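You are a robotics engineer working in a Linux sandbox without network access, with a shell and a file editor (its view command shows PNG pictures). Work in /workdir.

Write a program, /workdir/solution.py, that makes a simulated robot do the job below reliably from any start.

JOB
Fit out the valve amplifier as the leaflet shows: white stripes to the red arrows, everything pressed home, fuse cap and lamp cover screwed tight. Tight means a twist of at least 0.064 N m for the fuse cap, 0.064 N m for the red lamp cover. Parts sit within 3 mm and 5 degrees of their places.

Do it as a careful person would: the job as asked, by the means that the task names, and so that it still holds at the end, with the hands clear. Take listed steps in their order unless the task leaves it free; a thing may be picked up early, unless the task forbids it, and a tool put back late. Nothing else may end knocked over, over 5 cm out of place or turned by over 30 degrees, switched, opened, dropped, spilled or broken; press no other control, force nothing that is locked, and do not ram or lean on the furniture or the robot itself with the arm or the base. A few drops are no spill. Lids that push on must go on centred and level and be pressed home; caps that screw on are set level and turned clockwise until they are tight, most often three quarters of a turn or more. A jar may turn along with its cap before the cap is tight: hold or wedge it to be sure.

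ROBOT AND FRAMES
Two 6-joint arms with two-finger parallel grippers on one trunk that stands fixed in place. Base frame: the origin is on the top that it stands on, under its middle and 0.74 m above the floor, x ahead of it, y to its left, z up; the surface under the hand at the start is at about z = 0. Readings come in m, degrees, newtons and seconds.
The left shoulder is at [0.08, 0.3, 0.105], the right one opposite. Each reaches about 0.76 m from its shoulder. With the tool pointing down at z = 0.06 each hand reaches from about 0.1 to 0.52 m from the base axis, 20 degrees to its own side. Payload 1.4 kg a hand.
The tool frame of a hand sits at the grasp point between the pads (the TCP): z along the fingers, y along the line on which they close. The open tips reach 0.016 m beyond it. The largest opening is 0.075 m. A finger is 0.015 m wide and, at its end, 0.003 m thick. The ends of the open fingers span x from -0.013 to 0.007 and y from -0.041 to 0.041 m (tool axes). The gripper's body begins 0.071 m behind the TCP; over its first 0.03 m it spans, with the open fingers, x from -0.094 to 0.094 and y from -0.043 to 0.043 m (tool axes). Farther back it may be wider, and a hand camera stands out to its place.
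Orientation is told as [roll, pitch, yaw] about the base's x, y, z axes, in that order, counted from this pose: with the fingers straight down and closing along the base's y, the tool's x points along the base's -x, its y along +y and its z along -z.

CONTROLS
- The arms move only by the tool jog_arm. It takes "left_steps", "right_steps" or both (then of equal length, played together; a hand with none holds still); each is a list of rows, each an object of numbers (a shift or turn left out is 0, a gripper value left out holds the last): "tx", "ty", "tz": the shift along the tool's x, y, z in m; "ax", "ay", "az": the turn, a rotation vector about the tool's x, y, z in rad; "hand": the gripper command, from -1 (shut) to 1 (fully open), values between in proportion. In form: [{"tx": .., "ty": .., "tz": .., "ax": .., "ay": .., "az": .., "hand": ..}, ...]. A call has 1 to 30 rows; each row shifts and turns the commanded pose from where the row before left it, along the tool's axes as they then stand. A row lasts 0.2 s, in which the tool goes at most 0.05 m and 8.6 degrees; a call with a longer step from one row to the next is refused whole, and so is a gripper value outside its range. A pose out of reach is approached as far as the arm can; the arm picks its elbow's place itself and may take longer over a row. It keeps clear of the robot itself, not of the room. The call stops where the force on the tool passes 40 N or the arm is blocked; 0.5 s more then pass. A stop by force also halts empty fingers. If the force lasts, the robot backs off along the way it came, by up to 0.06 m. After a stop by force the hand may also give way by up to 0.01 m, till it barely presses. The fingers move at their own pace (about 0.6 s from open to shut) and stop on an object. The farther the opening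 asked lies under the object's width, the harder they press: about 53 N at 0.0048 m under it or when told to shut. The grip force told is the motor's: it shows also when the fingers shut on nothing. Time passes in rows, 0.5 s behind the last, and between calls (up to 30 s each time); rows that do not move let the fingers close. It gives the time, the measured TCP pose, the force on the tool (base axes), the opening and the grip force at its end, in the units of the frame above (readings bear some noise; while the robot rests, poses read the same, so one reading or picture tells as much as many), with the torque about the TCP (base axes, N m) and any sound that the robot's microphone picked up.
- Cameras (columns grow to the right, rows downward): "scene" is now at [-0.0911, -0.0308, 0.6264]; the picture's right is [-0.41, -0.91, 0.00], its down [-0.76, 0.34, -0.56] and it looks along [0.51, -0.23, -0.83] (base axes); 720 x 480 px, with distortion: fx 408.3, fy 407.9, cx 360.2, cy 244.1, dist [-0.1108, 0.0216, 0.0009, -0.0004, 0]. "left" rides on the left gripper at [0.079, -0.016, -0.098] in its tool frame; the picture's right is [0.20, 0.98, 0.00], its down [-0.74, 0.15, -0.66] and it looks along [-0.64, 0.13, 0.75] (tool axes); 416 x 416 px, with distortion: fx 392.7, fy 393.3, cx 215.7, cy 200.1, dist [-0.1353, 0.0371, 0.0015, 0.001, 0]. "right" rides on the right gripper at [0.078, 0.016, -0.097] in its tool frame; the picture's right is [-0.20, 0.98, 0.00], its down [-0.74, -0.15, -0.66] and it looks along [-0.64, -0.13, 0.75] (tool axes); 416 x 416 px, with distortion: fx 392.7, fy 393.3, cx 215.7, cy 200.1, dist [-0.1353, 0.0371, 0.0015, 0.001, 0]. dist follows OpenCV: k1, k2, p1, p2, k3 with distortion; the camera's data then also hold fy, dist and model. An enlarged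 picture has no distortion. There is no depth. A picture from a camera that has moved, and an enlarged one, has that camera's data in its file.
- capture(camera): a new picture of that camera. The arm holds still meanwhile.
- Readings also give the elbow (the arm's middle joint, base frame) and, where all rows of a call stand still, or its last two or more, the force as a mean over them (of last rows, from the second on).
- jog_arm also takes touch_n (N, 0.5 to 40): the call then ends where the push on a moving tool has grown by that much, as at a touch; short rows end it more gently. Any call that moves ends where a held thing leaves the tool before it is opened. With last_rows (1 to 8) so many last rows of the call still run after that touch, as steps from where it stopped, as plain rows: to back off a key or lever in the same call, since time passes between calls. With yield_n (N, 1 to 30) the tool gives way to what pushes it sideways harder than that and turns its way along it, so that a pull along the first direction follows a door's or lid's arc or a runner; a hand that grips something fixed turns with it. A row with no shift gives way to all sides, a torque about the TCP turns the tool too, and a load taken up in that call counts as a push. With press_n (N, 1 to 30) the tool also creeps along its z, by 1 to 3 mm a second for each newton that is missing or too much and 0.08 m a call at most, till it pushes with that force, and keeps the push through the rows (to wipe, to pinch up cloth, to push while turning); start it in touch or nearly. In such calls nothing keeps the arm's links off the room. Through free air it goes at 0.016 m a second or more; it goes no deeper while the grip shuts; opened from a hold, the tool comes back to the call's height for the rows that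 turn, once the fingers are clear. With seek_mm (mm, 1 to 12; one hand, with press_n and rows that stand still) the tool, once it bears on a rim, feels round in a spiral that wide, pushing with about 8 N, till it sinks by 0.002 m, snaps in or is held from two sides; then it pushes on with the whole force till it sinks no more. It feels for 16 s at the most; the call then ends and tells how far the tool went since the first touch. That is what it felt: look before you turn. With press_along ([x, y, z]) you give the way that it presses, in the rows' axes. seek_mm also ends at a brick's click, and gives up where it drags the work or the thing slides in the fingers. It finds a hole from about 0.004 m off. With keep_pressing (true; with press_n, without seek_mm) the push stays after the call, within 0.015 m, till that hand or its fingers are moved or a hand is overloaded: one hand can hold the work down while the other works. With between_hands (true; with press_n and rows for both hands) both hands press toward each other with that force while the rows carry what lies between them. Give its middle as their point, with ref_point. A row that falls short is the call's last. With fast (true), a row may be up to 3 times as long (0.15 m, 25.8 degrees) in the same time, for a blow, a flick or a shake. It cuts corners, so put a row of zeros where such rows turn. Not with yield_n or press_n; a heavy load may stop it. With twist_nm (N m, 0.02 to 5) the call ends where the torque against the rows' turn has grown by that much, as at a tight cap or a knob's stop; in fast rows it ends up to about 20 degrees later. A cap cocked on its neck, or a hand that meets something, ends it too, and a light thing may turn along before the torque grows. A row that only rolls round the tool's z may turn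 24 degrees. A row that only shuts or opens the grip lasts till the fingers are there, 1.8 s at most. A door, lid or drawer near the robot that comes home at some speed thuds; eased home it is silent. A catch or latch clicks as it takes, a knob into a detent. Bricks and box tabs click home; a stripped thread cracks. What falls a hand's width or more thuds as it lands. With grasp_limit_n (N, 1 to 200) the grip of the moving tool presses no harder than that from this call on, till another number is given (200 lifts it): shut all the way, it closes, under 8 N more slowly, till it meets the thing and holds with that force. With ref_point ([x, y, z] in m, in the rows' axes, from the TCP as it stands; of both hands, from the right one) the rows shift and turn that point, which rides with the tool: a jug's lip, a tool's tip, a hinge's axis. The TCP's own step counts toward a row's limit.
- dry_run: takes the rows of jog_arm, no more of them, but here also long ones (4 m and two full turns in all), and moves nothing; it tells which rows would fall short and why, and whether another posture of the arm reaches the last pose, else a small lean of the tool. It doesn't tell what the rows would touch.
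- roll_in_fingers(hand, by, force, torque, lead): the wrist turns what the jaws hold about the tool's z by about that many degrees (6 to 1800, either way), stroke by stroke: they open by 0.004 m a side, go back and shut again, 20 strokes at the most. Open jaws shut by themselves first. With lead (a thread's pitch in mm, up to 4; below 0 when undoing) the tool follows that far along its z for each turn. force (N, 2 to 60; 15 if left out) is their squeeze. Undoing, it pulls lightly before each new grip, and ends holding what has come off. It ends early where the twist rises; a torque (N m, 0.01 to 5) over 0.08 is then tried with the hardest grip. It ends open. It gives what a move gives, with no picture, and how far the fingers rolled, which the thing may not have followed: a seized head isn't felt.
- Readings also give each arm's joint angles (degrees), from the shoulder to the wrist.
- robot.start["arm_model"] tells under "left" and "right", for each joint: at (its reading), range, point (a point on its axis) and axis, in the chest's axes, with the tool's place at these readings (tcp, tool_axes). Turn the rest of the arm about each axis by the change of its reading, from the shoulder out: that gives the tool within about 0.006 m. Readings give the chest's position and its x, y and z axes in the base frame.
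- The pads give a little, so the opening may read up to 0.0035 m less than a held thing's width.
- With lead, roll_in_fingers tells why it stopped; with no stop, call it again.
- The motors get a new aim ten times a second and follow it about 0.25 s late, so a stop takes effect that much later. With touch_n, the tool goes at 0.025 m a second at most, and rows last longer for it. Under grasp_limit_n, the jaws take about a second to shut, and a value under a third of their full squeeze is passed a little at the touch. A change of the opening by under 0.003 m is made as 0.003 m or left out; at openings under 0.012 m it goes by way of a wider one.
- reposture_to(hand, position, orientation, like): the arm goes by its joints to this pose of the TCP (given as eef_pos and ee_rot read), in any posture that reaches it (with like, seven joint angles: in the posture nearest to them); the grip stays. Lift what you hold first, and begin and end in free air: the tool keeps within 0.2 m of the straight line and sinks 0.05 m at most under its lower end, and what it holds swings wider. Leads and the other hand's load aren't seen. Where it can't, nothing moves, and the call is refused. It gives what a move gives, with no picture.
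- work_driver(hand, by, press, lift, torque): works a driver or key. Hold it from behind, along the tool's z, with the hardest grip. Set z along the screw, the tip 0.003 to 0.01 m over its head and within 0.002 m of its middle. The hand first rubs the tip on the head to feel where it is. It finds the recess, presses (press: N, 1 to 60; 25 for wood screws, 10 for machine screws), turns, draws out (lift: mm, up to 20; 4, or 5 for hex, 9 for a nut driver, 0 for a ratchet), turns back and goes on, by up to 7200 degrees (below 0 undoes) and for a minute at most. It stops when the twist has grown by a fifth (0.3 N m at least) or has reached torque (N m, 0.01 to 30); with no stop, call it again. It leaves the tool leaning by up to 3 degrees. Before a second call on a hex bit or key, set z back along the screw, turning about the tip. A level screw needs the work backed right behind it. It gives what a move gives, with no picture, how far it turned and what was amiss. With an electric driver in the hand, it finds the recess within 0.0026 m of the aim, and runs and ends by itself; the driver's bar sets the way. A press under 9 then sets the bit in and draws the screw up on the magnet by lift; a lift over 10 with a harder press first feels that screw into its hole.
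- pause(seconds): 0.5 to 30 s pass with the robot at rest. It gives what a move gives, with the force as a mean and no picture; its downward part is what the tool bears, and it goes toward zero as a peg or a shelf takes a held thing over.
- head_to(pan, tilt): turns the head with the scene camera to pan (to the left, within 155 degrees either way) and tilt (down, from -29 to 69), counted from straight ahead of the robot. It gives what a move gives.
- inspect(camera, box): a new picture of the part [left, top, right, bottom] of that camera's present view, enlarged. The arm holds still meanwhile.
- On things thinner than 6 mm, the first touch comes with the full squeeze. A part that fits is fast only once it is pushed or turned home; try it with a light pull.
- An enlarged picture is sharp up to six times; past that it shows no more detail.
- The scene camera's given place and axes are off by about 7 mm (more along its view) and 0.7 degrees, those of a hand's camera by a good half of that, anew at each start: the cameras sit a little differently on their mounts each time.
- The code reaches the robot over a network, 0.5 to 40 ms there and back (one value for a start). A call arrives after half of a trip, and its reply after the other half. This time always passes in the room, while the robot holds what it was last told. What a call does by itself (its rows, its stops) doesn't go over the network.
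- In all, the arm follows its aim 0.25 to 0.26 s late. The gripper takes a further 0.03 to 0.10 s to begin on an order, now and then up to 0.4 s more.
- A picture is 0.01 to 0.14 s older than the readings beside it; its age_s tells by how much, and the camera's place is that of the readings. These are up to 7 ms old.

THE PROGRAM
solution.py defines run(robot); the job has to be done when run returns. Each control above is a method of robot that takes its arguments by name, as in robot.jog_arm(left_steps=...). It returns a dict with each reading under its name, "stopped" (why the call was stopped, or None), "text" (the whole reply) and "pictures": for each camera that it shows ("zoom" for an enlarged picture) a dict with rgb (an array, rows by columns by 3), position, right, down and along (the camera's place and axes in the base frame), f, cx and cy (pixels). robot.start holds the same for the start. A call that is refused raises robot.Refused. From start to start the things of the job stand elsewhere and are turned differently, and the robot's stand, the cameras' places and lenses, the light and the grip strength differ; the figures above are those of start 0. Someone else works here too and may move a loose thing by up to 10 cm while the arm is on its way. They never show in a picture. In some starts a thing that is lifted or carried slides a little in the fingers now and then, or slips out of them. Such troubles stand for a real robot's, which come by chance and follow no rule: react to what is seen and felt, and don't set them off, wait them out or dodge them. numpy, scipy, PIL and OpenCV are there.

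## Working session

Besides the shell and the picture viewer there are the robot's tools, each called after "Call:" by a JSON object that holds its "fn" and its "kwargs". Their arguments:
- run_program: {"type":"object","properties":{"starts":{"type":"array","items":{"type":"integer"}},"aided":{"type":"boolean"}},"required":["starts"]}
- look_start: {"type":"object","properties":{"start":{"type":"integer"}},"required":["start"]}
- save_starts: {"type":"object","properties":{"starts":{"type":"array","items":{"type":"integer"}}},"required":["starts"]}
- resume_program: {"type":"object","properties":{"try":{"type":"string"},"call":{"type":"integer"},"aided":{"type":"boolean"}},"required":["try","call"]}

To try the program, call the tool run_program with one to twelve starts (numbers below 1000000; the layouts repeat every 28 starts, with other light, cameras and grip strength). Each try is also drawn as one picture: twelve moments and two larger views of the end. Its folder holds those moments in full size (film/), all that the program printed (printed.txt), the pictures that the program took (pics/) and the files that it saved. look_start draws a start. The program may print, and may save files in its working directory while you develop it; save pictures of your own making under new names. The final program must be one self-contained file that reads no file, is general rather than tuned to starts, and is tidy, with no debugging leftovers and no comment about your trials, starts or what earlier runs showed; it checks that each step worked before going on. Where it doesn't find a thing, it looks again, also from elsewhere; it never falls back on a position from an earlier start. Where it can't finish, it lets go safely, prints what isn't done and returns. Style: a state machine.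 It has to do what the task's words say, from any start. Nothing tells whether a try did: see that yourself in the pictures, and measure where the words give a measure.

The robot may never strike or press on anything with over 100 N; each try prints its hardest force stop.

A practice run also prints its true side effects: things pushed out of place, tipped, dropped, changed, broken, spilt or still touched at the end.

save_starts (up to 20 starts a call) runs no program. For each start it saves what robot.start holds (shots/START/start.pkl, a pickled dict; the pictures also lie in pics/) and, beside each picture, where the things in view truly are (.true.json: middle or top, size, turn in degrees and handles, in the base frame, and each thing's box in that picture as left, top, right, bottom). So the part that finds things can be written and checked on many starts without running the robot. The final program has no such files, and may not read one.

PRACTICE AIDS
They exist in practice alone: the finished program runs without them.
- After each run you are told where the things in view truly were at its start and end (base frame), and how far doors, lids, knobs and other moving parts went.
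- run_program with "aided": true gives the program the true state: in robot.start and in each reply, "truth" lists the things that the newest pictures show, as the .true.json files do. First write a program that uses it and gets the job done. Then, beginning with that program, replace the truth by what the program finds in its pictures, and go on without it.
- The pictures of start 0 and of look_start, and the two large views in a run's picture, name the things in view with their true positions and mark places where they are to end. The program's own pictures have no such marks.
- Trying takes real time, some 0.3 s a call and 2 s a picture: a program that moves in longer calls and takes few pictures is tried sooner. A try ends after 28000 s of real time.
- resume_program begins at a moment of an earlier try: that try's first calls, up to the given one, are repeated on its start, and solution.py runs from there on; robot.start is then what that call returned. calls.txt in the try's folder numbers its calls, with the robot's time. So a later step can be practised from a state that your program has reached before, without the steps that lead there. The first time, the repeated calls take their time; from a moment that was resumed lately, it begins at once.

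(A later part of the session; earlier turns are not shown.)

```bash
cd /workdir; cat src/65_edges.py
```

```text
# ----------------------------------------------------------------------------
# Measuring a part exactly by its edges
# ----------------------------------------------------------------------------

@dataclass
class Contour:
    """What shows as edges: rims, the sides of opaque and of clear stretches, and bends where they form the outline.

    All are (height, radius) in mm; a bend is given as its number in the first opaque stretch.
    """

    opaque: list
    rims: list
    clear: tuple = ()
    bends: tuple = ()

    def edges(self, eye, spacing):
        """Points on the edges that show from a place in the part's frame, and the ways in which the edges run."""
        eye, points, runs = eye / MM, [], []
        for line in (*self.opaque, *self.clear):
            for (z0, r0), (z1, r1) in zip(line, line[1:]):
                slope = (r1 - r0) / (z1 - z0)
                cosine = (r0 + slope * (eye[2] - z0)) / np.hypot(*eye[:2])
                count = round((z1 - z0) * np.hypot(*unit(eye - z0 * UP)[:2]) / spacing / (1 + (line in self.clear)))
                for angle in heading(eye) + np.array([1, -1]) * np.arccos(cosine) if abs(cosine) < 1 else ():
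                    out, rise = np.array([np.cos(angle), np.sin(angle), 0]), (np.arange(count)[:, None] + 0.5) / max(count, 1) * (z1 - z0)
                    points.append((r0 + slope * rise) * out + (z0 + rise) * UP)
                    runs.append(np.tile(unit(slope * out + UP), (count, 1)))
        for (z, radius), bend in [(rim, 0) for rim in self.rims] + [(self.opaque[0][bend], bend) for bend in self.bends]:
            ring = circle(int(5 * radius / spacing))
            if bend:
                below, above = (ring @ eye - radius - (r - radius) / (h - z) * (eye[2] - z) for h, r in self.opaque[0][bend - 1:bend + 2:2])
                ring = ring[below * above < 0]
            points.append(radius * ring + z * UP)
            runs.append(np.cross(UP, ring))
        points, runs = np.concatenate(points), np.concatenate(runs)
        rays, shows = eye - points, np.ones(len(points), bool)
        nearest = -np.sum(points[:, :2] * rays[:, :2], 1) / np.sum(rays[:, :2] ** 2, 1)
        for heights, radii in map(np.transpose, self.opaque):
            levels = np.clip(heights, heights[0] + 0.01, heights[-1] - 0.01)
            shares = np.column_stack([nearest, (levels - points[:, 2:]) / (rays[:, 2:] + 1e-9)])
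            x, y, z = np.moveaxis(points[:, None] + shares[..., None] * rays[:, None], -1, 0)
            shows &= ~np.any((shares > 0) & (np.hypot(x, y) < np.interp(z, heights, radii, 0, 0) - 0.1), 1)
        return points[shows] * MM, runs[shows]


def valve_contour(base_top, micas, getter, glass):
    base, discs = [(14, 12.7), (15, 14.3), (base_top, 14.3)], [[(z - 0.3, 10.7), (z + 0.3, 10.7)] for z in micas]
    return Contour([base, *discs, getter], base + [getter[0]] + [(z, 10.7) for z in micas], [[(base_top, 12.8)] + glass])


CONTOURS = {
    TALL: valve_contour(32.4, (43.4, 80.5), [(92.8, 14), (97.4, 10.8), (99.4, 4)],
                        [(37, 16), (89.9, 15.9), (94.8, 14.3), (98.5, 9), (100, 3)]),
    RECTIFIER: valve_contour(36.5, (48, 92), [(104.2, 12), (108.7, 10.7), (111, 3)],
                             [(43.4, 14), (76.8, 19.3), (88, 16.5), (94.6, 13.1), (104, 12.8), (109, 10.8)]),
    SHORT: valve_contour(32.4, (44, 57.2), [(72, 10.3), (73.8, 7.5), (75.2, 3)], [(36.6, 13.7), (67.2, 13.8), (71.3, 12), (74.2, 7.7), (76, 3)]),
    CAPACITOR: Contour([[(14, 12.7), (15, 14.3), (28, 14.3)], [(28, 15.7), (29, 16.9), (80.3, 16.9), (82, 14.6)]],
                       [(14, 12.7), (15, 14.3), (28, 15.7), (29, 16.9), (82, 14.6), (82, 13.5)]),
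    SHIELD: Contour([[(0, 17.6), (7.3, 17.6), (9, 17.15), (67.9, 17.15), (70, 15.2)]],
                    [(0, 17.6), (0, 16.4), (67.9, 17.15), (70, 15.2), (70, 7.5)]),
    KNOB: Contour([[(0, 11.65), (3, 11.65)], [(3, 10.2), (16.2, 9.1), (17, 8.15)]], [(0, 11.65), (3, 11.65), (17, 8.15)]),
    COVER: Contour([[(0, 10.05), (11.8, 10.05), (12.6, 9.15), (20, 8.65), (24, 5.8), (25.6, 0.5)]], [(0, 10), (0, 7)], bends=(1, 3, 4)),
    CAP: Contour([[(0, 10.05), (16, 10.05), (18, 8.6)]], [(0, 10.05), (18, 8.6)]),
    BULB: Contour([[(0, 4.45), (14, 4.45)], [(14, 4.55), (22.5, 4.75), (26, 3.3)]], [(0, 4.45), (14, 4.55), (26, 3.3)]),
    FUSE: Contour([[(0, 3.15), (6, 3.15)], [(6, 2.95), (26, 2.95)], [(26, 3.15), (32, 3.15)]], [(0, 3.15), (6, 3.15), (26, 3.15), (32, 3.15)]),
    FUSE_IN_STAND: Contour([[(0, 9), (11.7, 9)], [(12, 2.95), (26, 2.95)], [(26, 3.15), (32, 3.15)]], [(0, 9), (11.7, 9), (26, 3.15), (32, 3.15)]),
    FUSE_POST: Contour([[(0, 9.5), (19.1, 9.5)], [(20, 6.55), (25.2, 6.55)]], [(19.1, 9.5), (20, 6.55), (25.2, 6.55), (25.2, 3.3)]),
    SOCKET: Contour([[(0, 16.05), (3.5, 16.05)]], [(3.5, 16.05)]),
    SHAFT: Contour([[(2, 3), (13, 3)]], [(2, 3), (13, 3)]),
    LAMP_POST: Contour([[(0, 9.5), (7, 9.5)], [(7, 6.6), (13, 6.6)]], [(6.8, 9.5), (13, 6.6), (13.5, 5.3)]),
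}


def edges_across(sight, pixels, normals, reach):
    """For each pixel, how far off along its normal the strongest edges lie, and how clear they are."""
    steps, along = np.arange(-int(reach) - 3, int(reach) + 4), normals[:, ::-1] * (1, -1)
    lines = np.mean([sample(sight.rgb, pixels[:, None] + steps[:, None] * normals[:, None] + side * along[:, None]) for side in (-1.2, 0, 1.2)], 0)
    slope = np.linalg.norm(lines[:, 2:] - lines[:, :-2], axis=-1)
    before, here, after = slope[:, :-2], slope[:, 1:-1], slope[:, 2:]
    clear = np.where((here > before) & (here >= after), np.tanh((here / np.sqrt(lines[:, 2:-2].mean(-1) + 10)) ** 2 / 3), 0)
    places = steps[2:-2] + 0.5 * (before - after) / np.minimum(before - 2 * here + after, -1e-6)
    best = np.argsort(-clear * np.exp(-0.5 * (steps[2:-2] / reach) ** 2), axis=1)[:, :6]
    return np.take_along_axis(places, best, 1), np.take_along_axis(clear, best, 1)


def fit_edges(sight, kind, frame, pivot, moves):
    """Fits a part to the edges in a picture; returns its frame and the share of its edges that are met.

    The moves are shifts and turns about the pivot by which it may well be off.
    """
    picture, total, scale = sight.picture, np.zeros(len(moves)), sight.picture.scale_at(pivot)
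    fine, chance = max(0.00015 / scale, 0.6), np.random.default_rng(0)

    def moved(offsets):
        return pose(place=pivot) @ from_step(offsets @ moves) @ pose(place=-pivot) @ frame

    for doubt in (1.0, 0.15):
        now = moved(total)
        local, runs = CONTOURS[kind].edges(apply(inverse(now), sight.eye), max(kind.radius / MM / 14, 0.4))
        points = apply(now, local)
        shows = sight.sees(points)
        if shows.sum() < 20:
            return frame, 0.0
        points, runs = points[shows], runs[shows] @ now[:3, :3].T
        pixels = picture.project(points)
        normals = unit(picture.project(points + 1e-4 * runs) - pixels)[:, ::-1] * (1, -1)
        shifts = moves[:, None, :3] + np.cross(moves[:, None, 3:], points - pivot)
        effects = np.sum((picture.project(points + 0.01 * shifts) - pixels) * normals, -1) / 0.01
        spread = doubt * np.percentile(np.linalg.norm(effects, axis=0), 80)
        places, clear = edges_across(sight, pixels, normals, 2.5 * spread + 3 * fine)
        offsets = doubt * chance.normal(size=(int(50 * doubt), len(moves))) * np.linspace(0, 1.5, int(50 * doubt))[:, None]
        for width in np.geomspace(max(0.4 * spread, 1.5 * fine), fine, 10):
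            votes = clear * np.exp(-0.5 * ((places - (offsets @ effects)[..., None]) / width) ** 2)
            weights = votes / (votes.sum(-1, keepdims=True) + 0.2) * 25 / len(points) / width ** 2
            normal = np.einsum("mn,in,jn->mij", weights.sum(-1), effects, effects) + np.eye(len(moves))
            offsets = np.linalg.solve(normal, ((weights * places).sum(-1) @ effects.T - total)[..., None])[..., 0]
        met = votes.max(-1).mean(1)
        best = np.argmax(met - 0.005 * np.sum((offsets + total) ** 2, 1))
        total = total + offsets[best]
    return moved(total), float(met[best]) * min(shows.mean() / 0.3, 1)


def fit_near(sight, kind, frame, pivot, moves, starts, judge=lambda *fit: fit):
    """The best fit from the frame itself and from some starts, which are given as multiples of the moves."""
    fits = []
    for offsets in [np.zeros(len(moves)), *starts]:
        step = offsets @ moves
        start = pose(place=pivot) @ from_step(step) @ pose(place=-pivot) @ frame
        fitted, met = judge(*fit_edges(sight, kind, start, pivot + step[:3], moves))
        fits.append((met - 0.03 * offsets.any(), fitted, met))
    return max(fits, key=lambda fit: fit[0])[1:]


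def end_on(sight, part, reach):
    """The moves that show if a camera looks along a long part from close by, which are mostly those across its view; else None."""
    ray = unit(part.middle - sight.eye)
    if part.kind.length > 0.05 and abs(ray @ part.frame[:3, 2]) > END_ON and sight.picture.scale_at(part.middle) < 0.0005:
        return np.array([reach, reach, 0.4 * reach, 1 * DEG, 1 * DEG, 0])[:, None] * np.kron(np.eye(2), along_axis(ray, ray)[:3, :3].T)
    return None


def base_share(sight, kind, frame):
    """How much a valve's base has its own colour, as far as it is in view."""
    if not kind.stripe:
        return 1.0
    points = apply(frame, np.linspace(*kind.stripe, 4)[:, None, None] * MM * UP + 0.0143 * circle(24))
    shows = sight.sees(points) & (circle(24) @ frame[:3, :3].T @ unit(sight.eye - points.mean((0, 1))) > 0.4)
    shares = sight.share(sight.picture.project(points), COLOURS.index(kind.look[3][2]))
    return (shares[shows].sum() + 3) / (shows.sum() + 3)


def refit(sight, bench, part, reach=0.003):
    """Fits a resting part anew, in each way of resting that is still in question; returns how surely it shows."""
    kind, fits = FUSE_IN_STAND if part.in_stand else part.kind, []
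    across = end_on(sight, part, reach) if part.examined else None
    starts = [bench.rested(part, way) for way in ((1,) if part.oriented or part.stands or across is not None else (1, -1))]
    if kind in STANDERS and not part.handled and not part.stands:
        starts.append(bench.stood(kind, part.middle))
    for foot, axis in starts:
        start, stands = along_axis(axis, foot), abs(axis[2]) > 0.8
        moves = np.diag([reach, reach, 0.0015, 1 * DEG, 1 * DEG, 0 if stands else reach / kind.length]) if across is None else across
        frame, met = fit_near(sight, kind, start, part.middle, moves, 1.8 * circle(4) @ np.eye(3, 6))
        if (part.examined or stands > part.stands) and met < part.kind.least:
            wider = fit_near(sight, kind, start, part.middle, moves, 3.6 * circle(10) @ np.eye(3, 6))[0]
            wider, better = fit_edges(sight, kind, wider, part.middle, moves)
            frame, met = (wider, better) if better > met + 0.03 else (frame, met)
        met *= 1 if part.examined else min(base_share(sight, kind, frame) / 0.3, 1)
        fits.append((met + 0.05 * stands, met, frame))
    fits.sort(key=lambda fit: -fit[0])
    _, met, frame = fits[0]
    if met > DOUBTFUL * part.kind.least:
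        part.move_to(frame[:3, 3], frame[:3, 2])
        part.oriented |= met > part.kind.least and (len(fits) > 1 and met - fits[1][1] > 0.12 or part.stands)
        study(sight, part)
    return met


def pinched(kind, grip):
    """How a part sits in the tool's frame once the pads have centred it and squared it up, and the height at which they hold it."""
    foot, axis = grip[:3, 3], grip[:3, 2].copy()
    crosswise = abs(axis[1]) < 0.6
    height = np.clip((np.array([0, 0, TIP_Z - 0.005]) - foot) @ axis, 0, kind.length) if crosswise else kind.length / 2
    pinch = (foot + height * axis) * (1, 0, 1)
    axis = unit(axis * (1, not crosswise, 1))
    return along_axis(axis, pinch - height * axis, grip[:3, 0]), height


def fit_held(sight, part, tool):
    """Fits a part between the fingers: as it was, as it has slid down, or anywhere near; returns the share of its edges that are met."""
    kind, squared = part.kind, pinched(part.kind, inverse(tool) @ part.frame)
    pinch, least, skew = apply(tool @ squared[0], squared[1] * UP), DOUBTFUL * kind.least, 4 * DEG if kind.length > 0.05 else 10 * DEG
    pads, across = tool[:3, 1], abs(unit(part.middle - sight.eye) @ part.frame[:3, 2]) > END_ON
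    down = unit(pads * pads[2] - UP)
    ways = np.kron(np.eye(2), [np.cross(pads, down), pads, down])
    still = np.array([0.0008, 0.0004, 0.0008, 0.7 * DEG, 1 * DEG, 0.7 * DEG])[:, None] * ways
    slid = np.array([0.0012, 0.0005, 0.003, 1.5 * DEG, 2 * DEG, 1.5 * DEG])[:, None] * ways
    loose = np.array([0.003, 0.0005, 0.003, 1.5 * DEG, 5 * DEG, 1.5 * DEG])[:, None] * ways
    if across:
        still[3::2] = slid[3::2] = loose[3::2] = 0
        still[:3, :3] -= 0.7 * np.outer(still[:3, :3] @ part.frame[:3, 2], part.frame[:3, 2])

    def likely(frame, met):
        grip = inverse(tool) @ frame
        square, height = pinched(kind, grip)
        off = np.linalg.norm(apply(grip, height * UP) - apply(square, height * UP)) > 0.003 or grip[:3, 2] @ square[:3, 2] < np.cos(skew)
        return (part.frame, min(met, 0.6 * kind.least)) if off else (frame, met)

    frame, met = likely(*fit_edges(sight, kind, part.frame, pinch, still))
    lower, near = np.outer((1.5, 3), np.eye(6)[2]), 1.8 * np.vstack([np.eye(6)[::2], -np.eye(6)[::2]])
    far = np.array([(x, 0, z, 0, turn, 0) for x, z, turn in itertools.product((-3, 0, 3), (-3, 0, 3), (-4, 0, 4))])
    for moves, starts, gain in ((slid, lower, 0.05), (loose, near, 0.12), (loose, far, 0.05)):
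        if starts is not far or met < least:
            other, better = fit_near(sight, kind, tool @ squared[0], pinch, moves, starts, likely)
            if better > max(met + gain + 0.1 * across, least):
                frame, met = other, better
    if met > least:
        part.move_to(frame[:3, 3], frame[:3, 2])
    return met
```

```bash
cd /workdir; cat src/60_vision.py
```

```text
# ----------------------------------------------------------------------------
# Finding the parts in pictures
# ----------------------------------------------------------------------------

PALETTE = {
    "mat": [(40, 56, 79), (30, 43, 62), (58, 82, 116)],
    "dim": [(23, 31, 42), (14, 20, 28)],
    "wood": [(132, 112, 84), (85, 71, 52), (170, 146, 110)],
    "blue": [(37, 62, 115), (19, 35, 72), (55, 92, 170), (85, 118, 190)],
    "black": [(22, 22, 24), (10, 10, 11), (33, 34, 36), (30, 27, 23)],
    "brown": [(84, 54, 42), (52, 33, 25), (115, 76, 58)],
    "red": [(110, 36, 35), (62, 14, 14), (150, 55, 53), (92, 22, 22)],
    "cloth": [(114, 56, 54), (70, 33, 32)],
    "cream": [(125, 122, 112), (88, 86, 78), (185, 181, 168)],
    "metal": [(98, 100, 105), (150, 153, 160), (215, 218, 228)],
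    "smoke": [(51, 56, 62), (62, 62, 64)],
    "brass": [(44, 43, 21), (95, 65, 20)],
}
BLENDS = {"grey": ("black", "smoke", "metal"), "inside": ("black", "smoke"), "dark": ("red", "black", "brown"),
          "pale": ("cream", "metal"), "steel": ("cream", "metal", "smoke"), "glass": ("dim", "wood"),
          "ground": ("mat", "dim", "wood")}
COLOURS = list(PALETTE) + list(BLENDS)
VIEW_STEP, FACE_SAMPLES, EDGE_SAMPLES = 10 * DEG, 110, 130
LEAST_MATCH, DOUBTFUL = 0.2, 0.7
END_ON = np.cos(27 * DEG)


def colour_place(rgb):
    """Coordinates in which shading moves a colour little."""
    log = np.log(np.asarray(rgb, np.float32) + 8)
    return np.stack([log[..., 0] - log[..., 1], log[..., 2] - log[..., 1], 0.25 * log.mean(-1)], -1) / 0.06


@functools.cache
def colour_table():
    """For each colour of 64 steps a channel, how much it is of each named colour (0 to 255)."""
    places = colour_place(np.indices((64, 64, 64)).reshape(3, -1).T * 4 + 2)
    misses = np.array([np.min([np.sum((places - shade) ** 2, 1) for shade in colour_place(shades)], 0) for shades in PALETTE.values()])
    shares = np.exp((misses.min(0) - misses) / (2 + misses.min(0)))
    shares = dict(zip(PALETTE, shares / shares.sum(0)))
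    return np.array([255 * sum(shares[name] for name in BLENDS.get(colour, [colour])) for colour in COLOURS]).astype(np.uint8)


def white_balance(picture, site, screens):
    """Gains that give the mat its own colour, or None where too little of it shows."""
    pixels = np.stack(np.meshgrid(*[np.linspace(4, size - 5, 30) for size in picture.size]), -1).reshape(-1, 2)
    places = picture.on_level(pixels, 0.001)
    bare = (picture.rays(pixels)[:, 2] < 0) & on_mat(site, places) & ~screens.hide(picture.frame[:3, 3], places)
    colours = sample(cv2.blur(picture.rgb, (7, 7)), pixels[bare]).astype(float)
    blueness = colour_place(colours) @ (-1, 1, 0)
    colours = colours[(blueness > 5) & (blueness < 14)]
    return np.divide(PALETTE["mat"][0], np.median(colours, axis=0)) if len(colours) > 60 else None


class Sight:
    """A picture sorted by colour, with the known things that stand in its way."""

    def __init__(self, picture, gains, screens):
        self.picture, self.screens = picture, screens
        self.rgb = cv2.GaussianBlur(picture.rgb * np.float32(gains), (0, 0), 0.7)
        steps = np.minimum(self.rgb, 255).astype(np.int32) >> 2
        self.shares = colour_table()[:, steps @ (4096, 64, 1)].reshape(-1, picture.size[0])
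        self.tones = np.sqrt(self.rgb)

    @property
    def eye(self):
        return self.picture.frame[:3, 3]

    def layer(self, colour):
        height = self.picture.size[1]
        return self.shares[COLOURS.index(colour) * height:][:height]

    def share(self, pixels, colours):
        """How much the pixels are of these colours, which are given by their numbers."""
        inside = np.clip(pixels, 0, self.picture.size - 1)
        inside[..., 1] += colours * self.picture.size[1]
        return sample(self.shares, inside) / np.float32(255)

    def sees(self, points):
        return self.picture.holds(self.picture.project(points), 2) & ~self.screens.hide(self.eye, points)

    def edge_scores(self, points, outward, colours, width):
        """How clearly a colour ends at these points."""
        step = outward * max(width, 1.3 * self.picture.scale_at(points.reshape(-1, 3)[0]))
        inner, outer = self.picture.project(points - step), self.picture.project(points + step)
        contrast = np.linalg.norm(sample(self.tones, inner) - sample(self.tones, outer), axis=-1)
        inner_share = self.share(inner, colours)
        return 0.5 * (inner_share - self.share(outer, colours)) + 0.5 * np.tanh(contrast / 2.5) * (0.4 + 0.6 * inner_share)


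@functools.cache
def part_view(kind, step):
    """Samples of a part as seen from its +x side, at so many steps from its axis.

    Each row holds a point, the outward way there and the colour's number; first come samples of faces, then of edges.
    """
    cell = kind.length / 200
    rings = []
    for (z0, r0, _), (z1, r1, colour) in zip(kind.look, kind.look[1:]):
        if colour is None and z1 < z0:
            continue
        count = 2 + int(np.hypot(z1 - z0, r1 - r0) * MM / cell * 1.5)
        rings += [(z * MM, r * MM, COLOURS.index(colour) if colour else -1) for z, r in np.linspace((z0, r0), (z1, r1), count)]
    z, radius, colours = np.array(rings).T[..., None]
    around = np.linspace(0, 2 * np.pi, int(10 * kind.radius / cell))
    table = np.stack(np.broadcast_arrays(radius * np.cos(around), radius * np.sin(around), z, colours), -1).reshape(-1, 4)
    axes = axis_turn(1, step * VIEW_STEP)
    seen = table[:, :3] @ axes
    order = np.argsort(seen[:, 2] - (table[:, 3] == COLOURS.index("glass")), kind="stable")
    cells = np.round((seen[order, :2] - seen[:, :2].min(0)) / cell).astype(int) + 6
    index = np.full(cells.max(0) + 7, -1)
    index[cells[:, 0], cells[:, 1]] = order
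    labels = np.where(index < 0, -2, table[index, 3])
    faces, edges = [], []
    for colour in np.unique(labels[labels >= 0]):
        patch = cv2.medianBlur((labels == colour).astype(np.uint8), 3)
        rim = (patch > cv2.erode(patch, np.ones((3, 3)))) & (labels == colour)
        rim &= cv2.dilate((labels == -1).astype(np.uint8), np.ones((5, 5))) == 0
        slope = unit(-np.stack(np.gradient(cv2.GaussianBlur(patch.astype(np.float32), (0, 0), 2)), -1)) @ axes.T[:2]
        faces.append(np.insert(table[index[labels == colour]], [3, 3, 3], 0, axis=1))
        edges.append(np.column_stack([table[index[rim], :3] + 0.4 * cell * slope[rim], slope[rim], table[index[rim], 3]]))
    chance, faces, edges = np.random.default_rng(step), np.concatenate(faces), np.concatenate(edges)
    return np.concatenate([chance.choice(rows, count, replace=len(rows) < count)
                           for rows, count in ((faces, FACE_SAMPLES), (edges if len(edges) else faces, EDGE_SAMPLES))])


def agreement(sight, kind, feet, axes, width, alike=True):
    """How well poses of a part agree with a picture, and how much of each shows; poses that are alike share one view."""
    toward = unit(sight.eye - feet - axes * kind.length / 2)
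    side = unit(np.cross(axes, toward))
    steps = np.round(np.arccos(np.clip(np.sum(toward * axes, -1), -1, 1)) / VIEW_STEP).astype(int)
    view = np.array([part_view(kind, step) for step in (steps[:1] if alike else steps)])
    turns = np.stack([np.cross(side, axes), side, axes], -2)
    points, colours = feet[:, None] + view[..., :3] @ turns, view[..., 6]
    faces, edges = np.s_[:, :FACE_SAMPLES], np.s_[:, FACE_SAMPLES:]
    shows = sight.sees(points[:len(view)])
    face_scores = (1.5 * sight.share(sight.picture.project(points[faces]), colours[faces]) - 0.5) * shows[faces]
    edge_scores = sight.edge_scores(points[edges], view[edges][..., 3:6] @ turns, colours[edges], width) * shows[edges]
    return 0.4 * face_scores.mean(1) + 0.6 * edge_scores.mean(1), 0.4 * shows[faces].mean(1) + 0.6 * shows[edges].mean(1)


def climb(score, spread, rounds=7, count=70):
    """The offsets that score best, by drawing ever closer round the best so far; the score is also told how close."""
    chance, best, scatter = np.random.default_rng(0), np.zeros(len(spread)), np.diag(spread)
    for turn in range(rounds):
        draws = chance.normal(size=(count // 2, len(best))) @ scatter
        draws = best + np.concatenate([0 * draws[:1], draws, -draws])
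        leaders = draws[np.argsort(-score(draws, 0.6 ** turn))[:count // 8]]
        best = leaders.mean(0)
        scatter = np.linalg.cholesky(0.6 * np.atleast_2d(np.cov(leaders.T)) + np.diag(np.square(spread)) * (0.45 * 0.6 ** turn) ** 2).T
    return best


def fit_part(sights, kind, poses, spread, reach, rounds=7):
    """The best foot and axis among those that a function makes of offsets."""
    def score(offsets, closeness):
        feet, axes = poses(offsets)
        stray = 0.002 * np.sum((offsets / spread) ** 2, 1)
        return sum(agreement(sight, kind, feet, axes, reach * closeness)[0] for sight in sights) - stray

    feet, axes = poses(climb(score, spread, rounds)[None])
    return feet[0], axes[0]


def fit_resting(sights, bench, kind, foot, axis, reach):
    """Fits a part that stands or lies about there."""
    middle = foot + axis * kind.length / 2
    if abs(axis[2]) > 0.8:
        def poses(offsets):
            return foot + np.pad(offsets, ((0, 0), (0, 1))), np.tile(axis, (len(offsets), 1))
        return fit_part(sights, kind, poses, [reach, reach], reach / 2)

    def poses(offsets):
        return bench.laid(kind, middle + offsets * (1, 1, 0), heading(axis) + offsets[:, 2])
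    return fit_part(sights, kind, poses, [reach, reach, 2.5 * reach / kind.length], reach / 2)


def bare_share(sight, bench, part):
    """The share of a part's outline beyond which the ground shows, of that where it should; the deck has no colour to tell by."""
    pixels = sight.picture.project(part.corners())
    if pixels.min() < -2000:
        return 0.0
    outline = pixels[ConvexHull(pixels).vertices]
    lengths = np.cumsum(np.linalg.norm(outline - np.roll(outline, 1, 0), axis=1))
    outline = np.column_stack([np.interp(np.arange(40) / 40 * lengths[-1], lengths, row, period=lengths[-1]) for row in outline.T])
    outline += unit(outline - pixels.mean(0)) * 0.004 / sight.picture.scale_at(part.middle)
    places = bench.ground(sight, outline)
    shares = np.maximum(sight.share(outline, COLOURS.index("ground")), places[:, 2] > DECK_Z)[sight.sees(places) & bench.is_open(places)]
    return (shares.sum() + 2) / (len(shares) + 6)


def quality_of(sight, bench, part):
    """How surely a picture shows this part: it has to match, to be mostly in view and to stand out from the ground."""
    score, shown = agreement(sight, part.kind, part.frame[None, :3, 3], part.frame[None, :3, 2], 0.0008)
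    return float(score[0] / max(shown[0], 0.8) * np.clip((bare_share(sight, bench, part) - 0.2) / 0.55, 0, 1))


def spots(sight, bench, kind):
    """Pixels round which a picture has the kind's mark colour in front of open ground, outside of the known parts."""
    picture, layer = sight.picture, sight.layer(kind.mark[0]).astype(np.float32)
    for outline in (picture.project(part.corners()) for part in bench.parts if part.sure):
        if outline.min() > -2000:
            cv2.fillConvexPoly(layer, cv2.convexHull(np.round(outline).astype(np.int32)), 0)
    level = picture.on_level(picture.size / 2, kind.radius)[0]
    size = max(3, int(0.8 * min(kind.radius, 0.011) / min(picture.scale_at(level), 0.002)) | 1)
    patches = cv2.GaussianBlur(layer, (0, 0), size / 2.5) + cv2.GaussianBlur(layer, (0, 0), size) / 2
    rows, columns = np.nonzero((patches == cv2.dilate(patches, np.ones((2 * size + 1, 2 * size + 1)))) & (patches > 140))
    pixels = np.column_stack([columns, rows]).astype(float)
    pixels = pixels[picture.holds(pixels, 1.5 * size)]
    if not len(pixels):
        return pixels
    places = bench.ground(sight, pixels)
    ring = circle(16) @ picture.frame[:3, :3].T
    around = picture.project(places[:, None] + ring * (kind.radius + min(kind.length / 2, 0.018)))
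    bare = (sight.share(around, COLOURS.index("ground")).mean(1) > 0.15) | (places[:, 2] > DECK_Z) & (kind is not FUSE)
    inside = on_mat(bench.site, picture.on_level(pixels, kind.radius))
    return pixels[(picture.rays(pixels)[:, 2] < 0) & inside & sight.sees(places) & bare]


def likelihood(kind, feet, axes):
    """A penalty for ways of resting that a part would hardly come to."""
    upright, lying = axes[..., 2] > 0.8, abs(axes[..., 2]) <= 0.8
    if kind.stripe:
        usual = lying | upright & (feet[..., 2] > 0.004)
    else:
        usual = upright if kind in STANDERS else lying
    return np.where(usual, 0.0, -0.12)


def explain(sight, bench, kind, pixel, solids):
    """The poses of a part that best explain a spot of its mark colour, best first."""
    mark, level = kind.mark[1] * MM, circle(24)
    tops = np.array([DECK_Z] if bench.ground(sight, pixel[None])[0, 2] > DECK_Z else [0.0, TRAY_TOP, RACK_TOP])
    places = np.concatenate([sight.picture.on_level(pixel, kind.radius + top) for top in tops])
    misfits = abs(bench.level_at(places) - tops)
    places = places[misfits == misfits.min()]
    slides = (-0.026, -0.013, 0, 0.013, 0.026) if kind in (SHIELD, CAPACITOR) else (0,)
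    middles = np.concatenate([place + level * (kind.length / 2 - mark + slide) for place in places for slide in slides])
    feet, axes = bench.laid(kind, middles, np.resize(heading(level), len(middles)))
    for upright in (True, False) if kind in (SHIELD, KNOB, CAPACITOR, CAP) else (True,):
        for height in (mark - kind.length / 4, mark, mark + kind.length / 4):
            ground = bench.stood(kind, sight.picture.on_level(pixel, tops[0] + height)[0])[0][2]
            foot, axis = bench.stood(kind, sight.picture.on_level(pixel, ground + height)[0], upright)
            feet, axes = np.vstack([feet, foot]), np.vstack([axes, axis])
    scores, shown = agreement(sight, kind, feet, axes, 0.25 * kind.radius, alike=False)
    cores = feet[:, None] + axes[:, None] * np.array([0.35, 0.5, 0.8])[:, None] * kind.length
    scores += likelihood(kind, feet, axes)
    scores[(gaps(solids, cores, 0.4 * kind.radius, floor=False) < 0) | (shown < 0.4)] = -1
    fits = []
    while len(fits) < 3 and scores.max() > max([0.2] + [0.6 * part.quality for part in fits]):
        best = np.argmax(scores)
        foot, axis = fit_resting([sight], bench, kind, feet[best], axes[best], 0.3 * kind.radius + 0.001)
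        fits.append(Part(kind, resting_frame(foot, axis)))
        fits[-1].quality = quality_of(sight, bench, fits[-1]) + likelihood(kind, foot, axis)
        scores[axes @ axes[best] > 0.8] = -1
    fits.sort(key=lambda part: -part.quality)
    return [part for part in fits if part.quality > max(LEAST_MATCH, 0.8 * fits[0].quality)]


def overlap(first, second):
    cores = first.point(np.array([0.2, 0.5, 0.8]) * first.kind.length)
    return gaps(second.solids(), cores, 0.5 * first.kind.radius, floor=False) < 0


def find_parts(sights, bench, kinds):
    """Parts of these kinds that show and do not overlap, best first."""
    solids, found = bench.fixtures() + [solid for part in bench.parts if part.sure for solid in part.solids()], []
    for kind in kinds:
        seeds = [(sight, pixel) for sight in sights for pixel in spots(sight, bench, kind)]
        for sight, pixel in sorted(seeds, key=lambda seed: np.max(abs(seed[1] / seed[0].picture.size - 0.5))):
            sure = [solid for part in found if part.quality > part.kind.least + 0.05 for solid in part.solids()]
            ray = np.linspace(*bench.ground(sight, pixel[None]), *sight.picture.on_level(pixel, 0.1), 30)
            for part in explain(sight, bench, kind, pixel, solids) if gaps(sure, ray, 0.002, floor=False) > 0 else ():
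                part.quality = min(refit(sight, bench, part, 0.1 * kind.radius + 0.0012), 2.2 * part.quality)
                if part.quality > DOUBTFUL * kind.least:
                    found.append(part)
                if part.sure:
                    break
    kept = []
    for part in sorted(found, key=lambda part: -part.quality / part.kind.least * part.kind.length ** 0.3):
        if not any(overlap(part, other) or overlap(other, part) for other in kept):
            kept.append(part)
    return kept


def study(sight, part):
    """Learns what a picture tells of a valve's stripe or of a shield's closed end."""
    if part.kind.stripe:
        find_stripe(sight, part)
    if part.kind is SHIELD and not part.oriented:
        find_closed_end(sight, part)


def find_stripe(sight, part):
    """Turns a valve's frame to its stripe, or to where that can still be; returns whether it shows."""
    ring, step = circle(len(STRIPE_ANGLES)) @ part.frame[:3, :3].T, STRIPE_ANGLES[1]
    points = part.point(np.linspace(*part.kind.stripe, 9) * MM)[:, None] + 0.0143 * ring
    shows = sight.sees(points)
    if part.kind is CAPACITOR:
        shows &= ~Screens([part.solids()[1].corners()]).hide(sight.eye, points)
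    facing = np.where(shows.sum(0) >= 4, ring @ unit(sight.eye - points.mean((0, 1))), 0.0)
    white = sample(sight.rgb, sight.picture.project(points)).min(-1)
    ridges = np.ma.median(np.ma.array(white - np.maximum(np.roll(white, 4, 1), np.roll(white, -4, 1)), mask=~shows), 0).filled(0)
    ridges = np.where(facing > 0.25, ridges, 0.0)
    best = np.argmax(ridges)
    found = ridges[best] > 30
    if found:
        offsets = np.arange(-4, 5)
        weights = np.maximum(ridges.take(best + offsets, mode="wrap") - ridges[best] / 3, 0)
        turn, part.stripe_seen = best + offsets @ weights / weights.sum(), True
        part.no_stripe[:] = False
    else:
        bare = facing > 0.45
        part.no_stripe = bare if np.all(part.no_stripe | bare) else part.no_stripe | bare
        turn = 0
        if part.no_stripe[0]:
            apart = abs(wrap(STRIPE_ANGLES[:, None] - STRIPE_ANGLES[part.no_stripe])).min(1)
            turn, part.stripe_seen = np.argmax(apart), False
            part.no_stripe = np.roll(part.no_stripe, -turn)
    part.frame = part.frame @ spun(turn * step)
    return found


def find_closed_end(sight, part):
    """Puts a shield the right way round if its nearer end shows: the closed one has a small hole."""
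    facing = unit(sight.eye - part.middle) @ part.frame[:3, 2]
    face = part.frame @ pose(place=(0, 0, SHIELD.length * (facing > 0)))
    if abs(facing) < 0.35 or not sight.sees(apply(face, 0.011 * circle(8) + 0.001 * np.sign(facing) * UP)).all():
        return
    centres = level_grid((-0.008, 0.008), (-0.008, 0.008), 0.0, 0.0007).reshape(-1, 1, 3)
    rings = [sample(sight.tones, sight.picture.project(apply(face, centres + radius * circle(20)))) for radius in (0.0038, 0.0061, 0.0087, 0.011)]
    inner, rim, outer = np.linalg.norm(np.diff(rings, axis=0), axis=-1)
    hole = np.percentile(rim - np.maximum(inner, outer), 35, axis=1).max()
    if not 0.2 < hole < 0.5:
        if (hole > 0.3) != (facing > 0):
            part.move_to(part.point(SHIELD.length), -part.frame[:3, 2])
        part.oriented = True


def rack_holes(sight, rack, reach=0.024):
    """The holes of the rack that show within a reach of where they are expected, and their pixels."""
    picture, step = sight.picture, 0.0008
    grid = level_grid((-0.14, 0.14), (-0.08, 0.08), RACK_TOP, step)
    red = sample(sight.rgb[..., 0], picture.project(apply(rack, grid))) + 1
    wood = cv2.morphologyEx(red, cv2.MORPH_CLOSE, cv2.getStructuringElement(cv2.MORPH_ELLIPSE, (37, 37)))
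    drawing = pattern(0.0145, step, 1, [(0, 0, 0.0105, 0)])
    match = cv2.matchTemplate(np.pad(np.clip(red / wood, 0.65, 0.9), len(drawing) // 2, mode="edge"), drawing, cv2.TM_CCOEFF_NORMED)
    holes, pixels = [], []
    for hole in np.insert(RACK_HOLES, 2, RACK_TOP, axis=1):
        score, cell = peak_of(np.where(np.linalg.norm(grid - hole, axis=-1) < reach + 0.003, match, -1)) or (0, np.zeros(2))
        centre = grid[0, 0] + np.append(cell, 0) * step
        rim = picture.project(apply(rack, centre + 0.011 * circle(12)))
        if score > 0.9 and np.linalg.norm(centre - hole) < reach and picture.holds(rim, 0).all():
            holes.append(hole)
            pixels.append(picture.project(apply(rack, centre)))
    return np.reshape(holes, (-1, 3)), np.reshape(pixels, (-1, 2))


def find_fuse(sights, bench):
    """The fuse where it stands in one of the tray's stands, or None."""
    found = []
    for foot, sight in itertools.product(apply(bench.tray, np.insert(FUSE_STANDS, 2, TRAY_TOP, axis=1)), sights):
        if sight.sees(foot + 0.025 * UP):
            fuse = Part(FUSE, pose(place=foot))
            fuse.quality = refit(sight, bench, fuse)
            found.append(fuse)
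    return max((fuse for fuse in found if fuse.quality > DOUBTFUL * FUSE.least), key=lambda fuse: fuse.quality, default=None)


def fit_outline(sights, frame, corners_for, colour):
    """Shifts and turns a flat-standing thing until its outline, which depends on the eye, meets the pictures."""
    shares = np.linspace(0.06, 0.94, 24)[:, None, None]

    def score(offsets, closeness):
        frames = frame @ pose(axis_turn(2, offsets[:, 2]), offsets * (1, 1, 0))
        total = 0
        for sight in sights:
            starts, ends, outward = corners_for(apply(inverse(frame), sight.eye))
            points = apply(frames, (starts + shares * (ends - starts)).reshape(-1, 3))
            shows = sight.sees(points[0])
            if shows.any():
                ways = np.tile(outward, (len(shares), 1))[shows] @ frame[:3, :3].T
                total = total + sight.edge_scores(points[:, shows], ways, COLOURS.index(colour), 0.02 * closeness).sum(1)
        return total - 0.01 * np.sum(offsets ** 2, 1)

    return frame @ flat_pose(*climb(score, [0.018, 0.018, 3 * DEG], 9))


def board_outline(half, top):
    def corners_for(eye):
        outward = np.array([(1, 0, 0), (0, 1, 0), (-1, 0, 0), (0, -1, 0)])
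        middles, sideways = outward * (*half, 0), np.cross(UP, outward) * (*half, 0)
        middles[:, 2] = np.where(np.sum((eye - middles) * outward, 1) > 0, 0, top)
        return middles - sideways, middles + sideways, outward
    return corners_for


def leaflet_outline(eye):
    rise = axis_turn(1, LEAFLET_LEAN)[:, 2]
    left, right = np.array([0, LEAFLET_HALF, 0]), np.array([0, -LEAFLET_HALF, 0])
    top = rise * LEAFLET_HEIGHT
    return (np.array([left, right, left, left + top]), np.array([left + top, right + top, right, right + top]),
            np.array([(0, 1, 0), (0, -1, 0), -rise, rise]))
```

```bash
cd /workdir; cat dev/wrap.py; cat dev/rec.py; cat dev/w_all.py; cat /tmp/w/sub.py
```

```text
"""Dev harness: logs states, saves annotated pictures and a record of looks."""
import sys,time,pickle,warnings,traceback,os; sys.path.insert(0,'/workdir/dev'); warnings.simplefilter('ignore')
import sol
from sol import *
np.set_printoptions(precision=1,suppress=True,linewidth=220)
_f=open('log.txt','w'); _t=time.time(); J=[None]; TR=[[]]; TC=[None]; N=[0]; LIMIT=[1500]
def L(*a): print('%4.0f'%(J[0].rig.reply['clock'] if J[0] else 0),*a,file=_f,flush=True)
def extra(r): return ' | '.join(l for l in r['text'].split('\n') if not l.startswith(('left_','right_','chest','head','clock','left joints','right joints','truth')))
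def around(obj,name,after=None,before=None):
    f=getattr(obj,name)
    def g(*a,**k):
        s=before(*a,**k) if before else None
        r=f(*a,**k)
        if after: after(r,s,*a,**k)
        return r
    setattr(obj,name,g)
def ch(p): return apply(inverse(J[0].bench.chassis),p)*1000
def truth_of(part):
    if TC[0] is None or J[0].bench is None: return None
    G=J[0].bench.chassis@inverse(TC[0]); T=[(apply(G,t['centre']),t) for t in TR[0] if t['name']==part.kind.name and 'centre' in t]
    if not T: return None
    c,t=min(T,key=lambda e:np.linalg.norm(e[0]-part.middle)); return c,wrap(t.get('yaw',0)*DEG+heading(G[:3,0])),t.get('tilt')
def vs(part):
    t=truth_of(part)
    return '' if t is None else 'err %s tyaw %.0f/%.0f ttilt %s'%((part.middle-t[0])*1000,t[1]/DEG,heading(part.frame[:3,0 if part.stands else 2])/DEG,t[2])
def line(im,p,pts,col,closed=False):
    px=p.project(pts)
    if px.min()>-3000: cv2.polylines(im,[np.round((px*2+.5)*16).astype(np.int32)],closed,col,1,cv2.LINE_AA,4)
def outline(im,p,kind,frame,col):
    for h in (0,kind.length) if not kind.stripe else (.002,.014,.033,kind.length):
        line(im,p,apply(frame,kind.radius_at(h)*circle(24)+h*UP),col,True)
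    if kind.stripe: line(im,p,apply(frame,[(.0143,0,.012),(.0143,0,.016)]),(0,0,255))
def shot(tag,sight,part,**k):
    N[0]+=1; p=sight.picture; im=cv2.resize(p.rgb[...,::-1].copy(),None,fx=2,fy=2,interpolation=cv2.INTER_CUBIC)
    outline(im,p,part.kind,part.frame,(0,255,0)); cv2.putText(im,'%d %s %s'%(N[0],tag,part.kind.name),(5,22),0,.7,(0,255,255),2)
    os.makedirs('m',exist_ok=True); cv2.imwrite('m/%03d.jpg'%N[0],im); rig=J[0].rig; B=J[0].bench
    d=dict(p.__dict__); d['rgb']=cv2.imencode('.png',p.rgb)[1]
    pickle.dump(dict(tag=tag,pic=d,kind=part.kind.name,frame=part.frame,truth=truth_of(part),gains=J[0].eyes.gains[p.camera],joints={s:rig.joints(s) for s in SIDES},width={s:rig.width(s) for s in SIDES},
      chassis=B.chassis,rack=B.rack,tray=B.tray,leaflet=B.leaflet,parts=[(q.kind.name,q.frame,q.quality,q.fitted) for q in B.parts if q is not part],**k),open('m/%03d.pkl'%N[0],'wb'))
    return '#%d'%N[0]
def harness(robot,steps=None,kinds=None):
    job=Job(robot); J[0]=job; rig=job.rig
    if steps:
        for s in job.seats: s.done=s.step not in steps or bool(kinds and s.kind not in kinds)
    FO=lambda side:np.array(rig.reply[side+'_contact_force'])
    def jogged(side,joints,*a,**k): Q['jog']=np.reshape(joints,(-1,6))
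    around(rig,'jog',before=jogged)
    def called(r,s,control,**k):
        if 'truth' in r and control in('capture','inspect'):
            TR[0]=r['truth']
            for t in r['truth']:
                if t['name']=='amplifier chassis': TC[0]=flat_pose(*t['centre'][:2],(t['yaw']+90)*DEG)@pose(place=(-.0045,.002,0))
        if r.get('stopped') or 'heard' in r['text'] or 'out of reach' in r['text']: L('   !',control,extra(r)[:300])
        if 'out of reach' in r['text'] and control=='jog_arm': L('     rows',np.round(Q['jog'][::3]/DEG).astype(int).tolist())
    around(rig,'call',called)
    for st in State:
        if st is State.DONE: continue
        def make(st,f):
            def g():
                t=time.process_time()
                if rig.reply['clock']>LIMIT[0] and st is State.CHOOSE: L('TIME LIMIT'); return State.FINISH
                if rig.reply['clock']>LIMIT[0]+150: raise RuntimeError('time limit')
                try: r=f()
                except Trouble as e: L('TROUBLE in',st.value,':',e); raise
                B=job.bench; x=''
                if st in(State.SURVEY,State.SEARCH): x=str([(k.name,int(B.missing(k))) for k in KINDS if B.missing(k)])+' unseen %d'%len(job.eyes.unseen)
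                if st is State.CHOOSE and r is State.APPROACH: x='=== %s at %s stands %d may_seat %d cost %.1f %s'%(job.part.kind.name,ch(job.part.middle),job.part.stands,job.may_seat,job.pick.cost,job.pick.side)
                if st is State.CARRY: x='-> %s %s'%('SEAT' if isinstance(job.place,Seat) else 'hole' if isinstance(job.place,Hole) else 'stand' if job.frame[2,2]>.8 else 'lay',ch(job.frame[:3,3]))+' toolz %s'%(rig.tool(job.arms.side)[:3,2]*100)
                L(st.value,'cpu %.1f'%(time.process_time()-t),x); return r
            return g
        setattr(job,st.value,make(st,getattr(job,st.value)))
    def refitted(r,s,sight,bench,part,*a):
        if sight.picture.camera!='scene' and part is job.part: L('   check',shot('check',sight,part,prior=s),'q %.2f'%r,'moved',(part.frame[:3,3]-s[:3,3])*1000,'stripe',int(part.stripe_seen),'or',int(part.oriented),vs(part))
    around(sol,'refit',refitted,lambda sight,bench,part,*a:part.frame.copy())
    Q={}
    _fs=sol.find_stripe
    def held(r,s,sight,part,tool):
        Q.update(held=r)
        if r<.5*part.kind.least: L('   MISTAKEN',shot('hand',sight,part,prior=part.frame,level=None),'q %.2f'%r,vs(part))
    around(sol,'fit_held',held); around(sol,'find_stripe',lambda r,s,*a:Q.update(stripe=r))
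    around(Eyes,'register',lambda r,s,*a:Q.update(reg=r))
    around(Bench,'push_chassis',None,lambda b,c:L('   CHASSIS PUSHED',step_between(b.chassis,c)*1000))
    around(Eyes,'give_up',lambda r,s,e,part:L('   GIVE UP',part.kind.name,ch(part.middle)))
    around(rig.calibration,'take_in_level',lambda r,s,p,point,level:L('   level %.1f'%((point[2]-level)*1000),'->',(apply(r,point)-point)*1000))
    def looked(r,s,eyes,target=None,level=None):
        part=eyes.arms.held; d=step_between(s,eyes.arms.grip)
        L('   inhand',shot('hand',r,part,prior=rig.tool(eyes.arms.side)@s,level=level),'q %.2f'%Q['held'],'reg',Q['reg'],'stripe',int(Q.get('stripe',0)),'d',d[:3]*1000,d[3:]/DEG,'foot',ch(part.frame[:3,3]),vs(part))
    around(Eyes,'look_in_hand',looked,lambda eyes,*a,**k:eyes.arms.grip.copy())
    around(Eyes,'find_holder',lambda r,s,eyes,sight,kind,place:L('   holder',ch(r),'d',(r-place)*1000))
    around(sol,'rack_holes',lambda r,s,*a:Q.update(holes=len(r[0])))
    def racked(r,s,eyes,sight,doubt):
        B=job.bench; c=sight.picture.camera; d=(sight.picture.frame@inverse(s[1]))
        L('   rack',c,'n',Q['holes'],r,'el %.0f'%(np.arcsin(-sight.picture.frame[2,2])/DEG),'d',(B.rack[:2,3]-s[0][:2,3])*1000,'%.1f'%(heading((inverse(s[0])@B.rack)[:3,0])/DEG),'cam moved',(apply(d,B.rack[:3,3])-B.rack[:3,3])*1000,Rotation.from_matrix(d[:3,:3]).as_rotvec()/DEG)
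    around(Eyes,'find_rack',racked,lambda eyes,sight,doubt:(job.bench.rack.copy(),sight.picture.frame.copy()))
    around(rig,'push',lambda r,s,side,point,force:L('   push',force,'foot',ch(apply(rig.tool(side),point)),'F',FO(side)))
    around(sol,'pinched',None,lambda *a:sys._getframe(2).f_code.co_name=='take' and L('   take w %.1f'%(rig.width(job.pick.side)*1000),'miss',(rig.tool(job.pick.side)-job.pick.tool)[:3,3]*1000,'F',FO(job.pick.side),'toolz',job.pick.tool[:3,2]*100,'lean %.0f'%(np.arccos(-job.pick.tool[:3,2]@job.part.frame[:3,2])/DEG)))
    around(Hands,'settle_at',lambda r,s,h,tool,*a:rig.reply['clock']-s>2.4 and L('   settled in %.1f s'%(rig.reply['clock']-s),(rig.tool(job.arms.side)-tool)[:3,3]*1000),lambda *a:rig.reply['clock'])
    around(sol,'fit_near',lambda r,s,sight,*a:Q.update(near=r,sight=sight))
    def confirmed(r,s,eyes,part):
        f,m=Q['near']; x=''; p=Part(part.kind,f.copy())
        if part.kind.stripe: x='stripe %d %.1f'%(_fs(Q['sight'],p),wrap(heading(p.frame[:3,0])-heading(job.bench.chassis[:3,0])-np.pi)/DEG)
        t=truth_of(part)
        if t and part.kind.stripe: x+=' TRUEYAW %.1f'%(wrap(t[1]-heading(job.bench.chassis[:3,0]))/DEG)
        L('   CONFIRM',shot('confirm',Q['sight'],p,prior=part.frame),part.kind.name,'q %.2f'%m,'d',(f[:3,3]-part.frame[:3,3])*1000,'tilt %.1f'%(np.arccos(f[2,2])/DEG),vs(part),x)
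    around(Eyes,'find_seated',confirmed)
    foot=lambda:ch(apply(rig.tool(job.arms.side),job.arms.grip[:3,3]))
    around(Hands,'slide_in',lambda r,s,h,place,frame,way:L('   slide',way,'->',r,'foot',foot(),'aim',ch(frame[:3,3])))
    around(Hands,'lower_in',lambda r,s,h,place,frame:L('   lower ->',r,'foot',foot(),'aim',ch(frame[:3,3])))
    around(Hands,'touch_rim',lambda r,s,h,place,frame:L('   touch_rim ->',r,'foot',foot(),'aim',ch(frame[:3,3])))
    around(Hands,'stir',None,lambda h,frame,height,radius:L('   stir %.1f from'%(radius*1000),foot(),'F',FO(job.arms.side)))
    around(Descent,'hover_at',lambda r,s,d,*a:L('   hover miss',d.miss()*1000))
    around(rig,'twist',lambda r,s,side:L('   twist %.2f'%r,'w %.1f'%(rig.width(side)*1000),'z %.1f'%(rig.tool(side)[2,3]*1000),'F',FO(side)))
    around(rig,'would_reach',lambda r,s,side,tool:r or L('   would not reach',side,own_arm_gaps(side,joints_for(side,tool))*1000))
    return job
def go(job):
    try: job.run()
    except Exception: L(traceback.format_exc()); print('CRASH')
    L('END real %.0f cpu %.0f'%(time.time()-_t,time.process_time()))
def inject(job,what,kinds):
    """practice-only faults: what in unseen/stripe/drop/dropmat/dropin"""
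    left={k:2 if what=='unseen' else 1 for k in kinds}; rig=job.rig
    def due():
        if job.part and left.get(job.part.kind,0)>0: left[job.part.kind]-=1; L('INJECT',what); return True
    def drop():
        s=job.arms.side; rig.set_fingers(s,rig.width(s)+.012); rig.call('pause',seconds=1); rig.glide(s,shifted(rig.tool(s),.03*UP)); rig.set_fingers(s,0)
    if what in('unseen','stripe'):
        f=Eyes.find_seated
        def g(e,part):
            r=f(e,part)
            if what=='unseen': return None if due() else r
            if r and r.stripe_seen and rig.latches()>0 and due(): r.frame=r.frame@spun(6*DEG)
            return r
        Eyes.find_seated=g
    elif what=='dropin': around(Hands,'press_home',None,lambda *a:due() and (drop(),job.hands.make_sure_of_hold()))
    elif what=='drop': around(Hands,'insert',None,lambda *a:due() and drop())
    elif what=='dropmat': around(job,'carry',None,lambda *a:due() and (drop(),job.hands.make_sure_of_hold()))
from data import *
KIND={k.name:k for k in KINDS+[FUSE_POST,LAMP_POST]}
def recs(pattern,tags=None,kinds=None):
    out=[]
    for f in sorted(glob.glob('/workdir/runs/'+pattern+'/m/*.pkl')):
        d=pickle.load(open(f,'rb'))
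        if (tags and d['tag'] not in tags) or (kinds and not any(k in d['kind'] for k in kinds)): continue
        d['p']=thaw(d['pic']); d['name']=f.split('/')[3].replace('start','')+'#'+f[-7:-4]; out.append(d)
    return out
def bench_for(d):
    B=Bench(d['chassis']); B.rack,B.tray,B.leaflet=d['rack'],d['tray'],d['leaflet']; B.parts=[Part(KIND[n],f,quality=q,fitted=x) for n,f,q,x in d['parts']]; return B
def sight_for(d,B=None):
    B=B or bench_for(d); return Sight(d['p'],d['gains'],Screens(bodies_for(d,B,d['p'].camera)+[s.corners() for p in B.parts if p.sure for s in p.solids()]))
def unroll(p,frame,zr,half,res=.00008):
    """picture resampled on the plane through the axis that faces the camera"""
    F=along_axis(frame[:3,2],frame[:3,3],p.frame[:3,3]-frame[:3,3])
    z,y=np.meshgrid(np.arange(*zr,res),np.arange(-half,half,res))
    return np.ascontiguousarray(sample(p.rgb,p.project(apply(F,np.stack([0*y,y,z],-1))))[...,::-1])
def overlay(d,kind,frame,s,size=460,text=''):
    p=d['p']; loc,_=CONTOURS[kind].edges(apply(inverse(frame),p.frame[:3,3]),max(kind.radius/MM/14,.4)); P=apply(frame,loc); ok=s.sees(P); px=p.project(P[ok] if ok.any() else P)
    c=(px.min(0)+px.max(0))/2; k=size/(np.ptp(px,axis=0).max()*1.15+10); M=np.array([[k,0,size/2-k*c[0]],[0,k,size/2-k*c[1]]])
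    im=cv2.warpAffine(p.rgb[...,::-1].copy(),M,(size,size),flags=cv2.INTER_CUBIC); im=(255*(im/255)**.75).astype(np.uint8)
    for x in (px-c)*k+size/2: cv2.circle(im,tuple(np.round(x*16).astype(int)),12,(0,255,0),-1,cv2.LINE_AA,4)
    cv2.putText(im,d['name']+' '+text,(3,14),0,.45,(0,255,255)); return im
def shape_of(d):
    k=KIND[d['kind']]; return FUSE_IN_STAND if k is FUSE and abs(d['frame'][2,3]-TRAY_TOP)<.003 and d['tag']!='hand' else k
import sys; sys.path.insert(0,'/workdir/dev')
from wrap import *
SUB={}
def run(robot):
    n=int(os.getcwd().split('start')[-1])
    sol.MOST_SETBACKS=12 if n in SUB else 25; LIMIT[0]=420 if n in SUB else 3300
    go(harness(robot,steps=SUB.get(n)))
def sub(f,a,b,n=1):
    f='/workdir/src/'+f.replace('.py','')+'.py' if '/' not in f else f
    s=open(f).read(); assert s.count(a)>=1,(f,a); assert n==0 or s.count(a)==1,('many',f,a); open(f,'w').write(s.replace(a,b))
def between(f,a,z,b):
    """replace from a up to (not including) z"""
    f='/workdir/src/'+f.replace('.py','')+'.py' if '/' not in f else f
    s=open(f).read(); assert s.count(a)==1,(f,a,s.count(a)); i=s.index(a); j=s.index(z,i+1) if z else len(s); open(f,'w').write(s[:i]+b+s[j:])
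```

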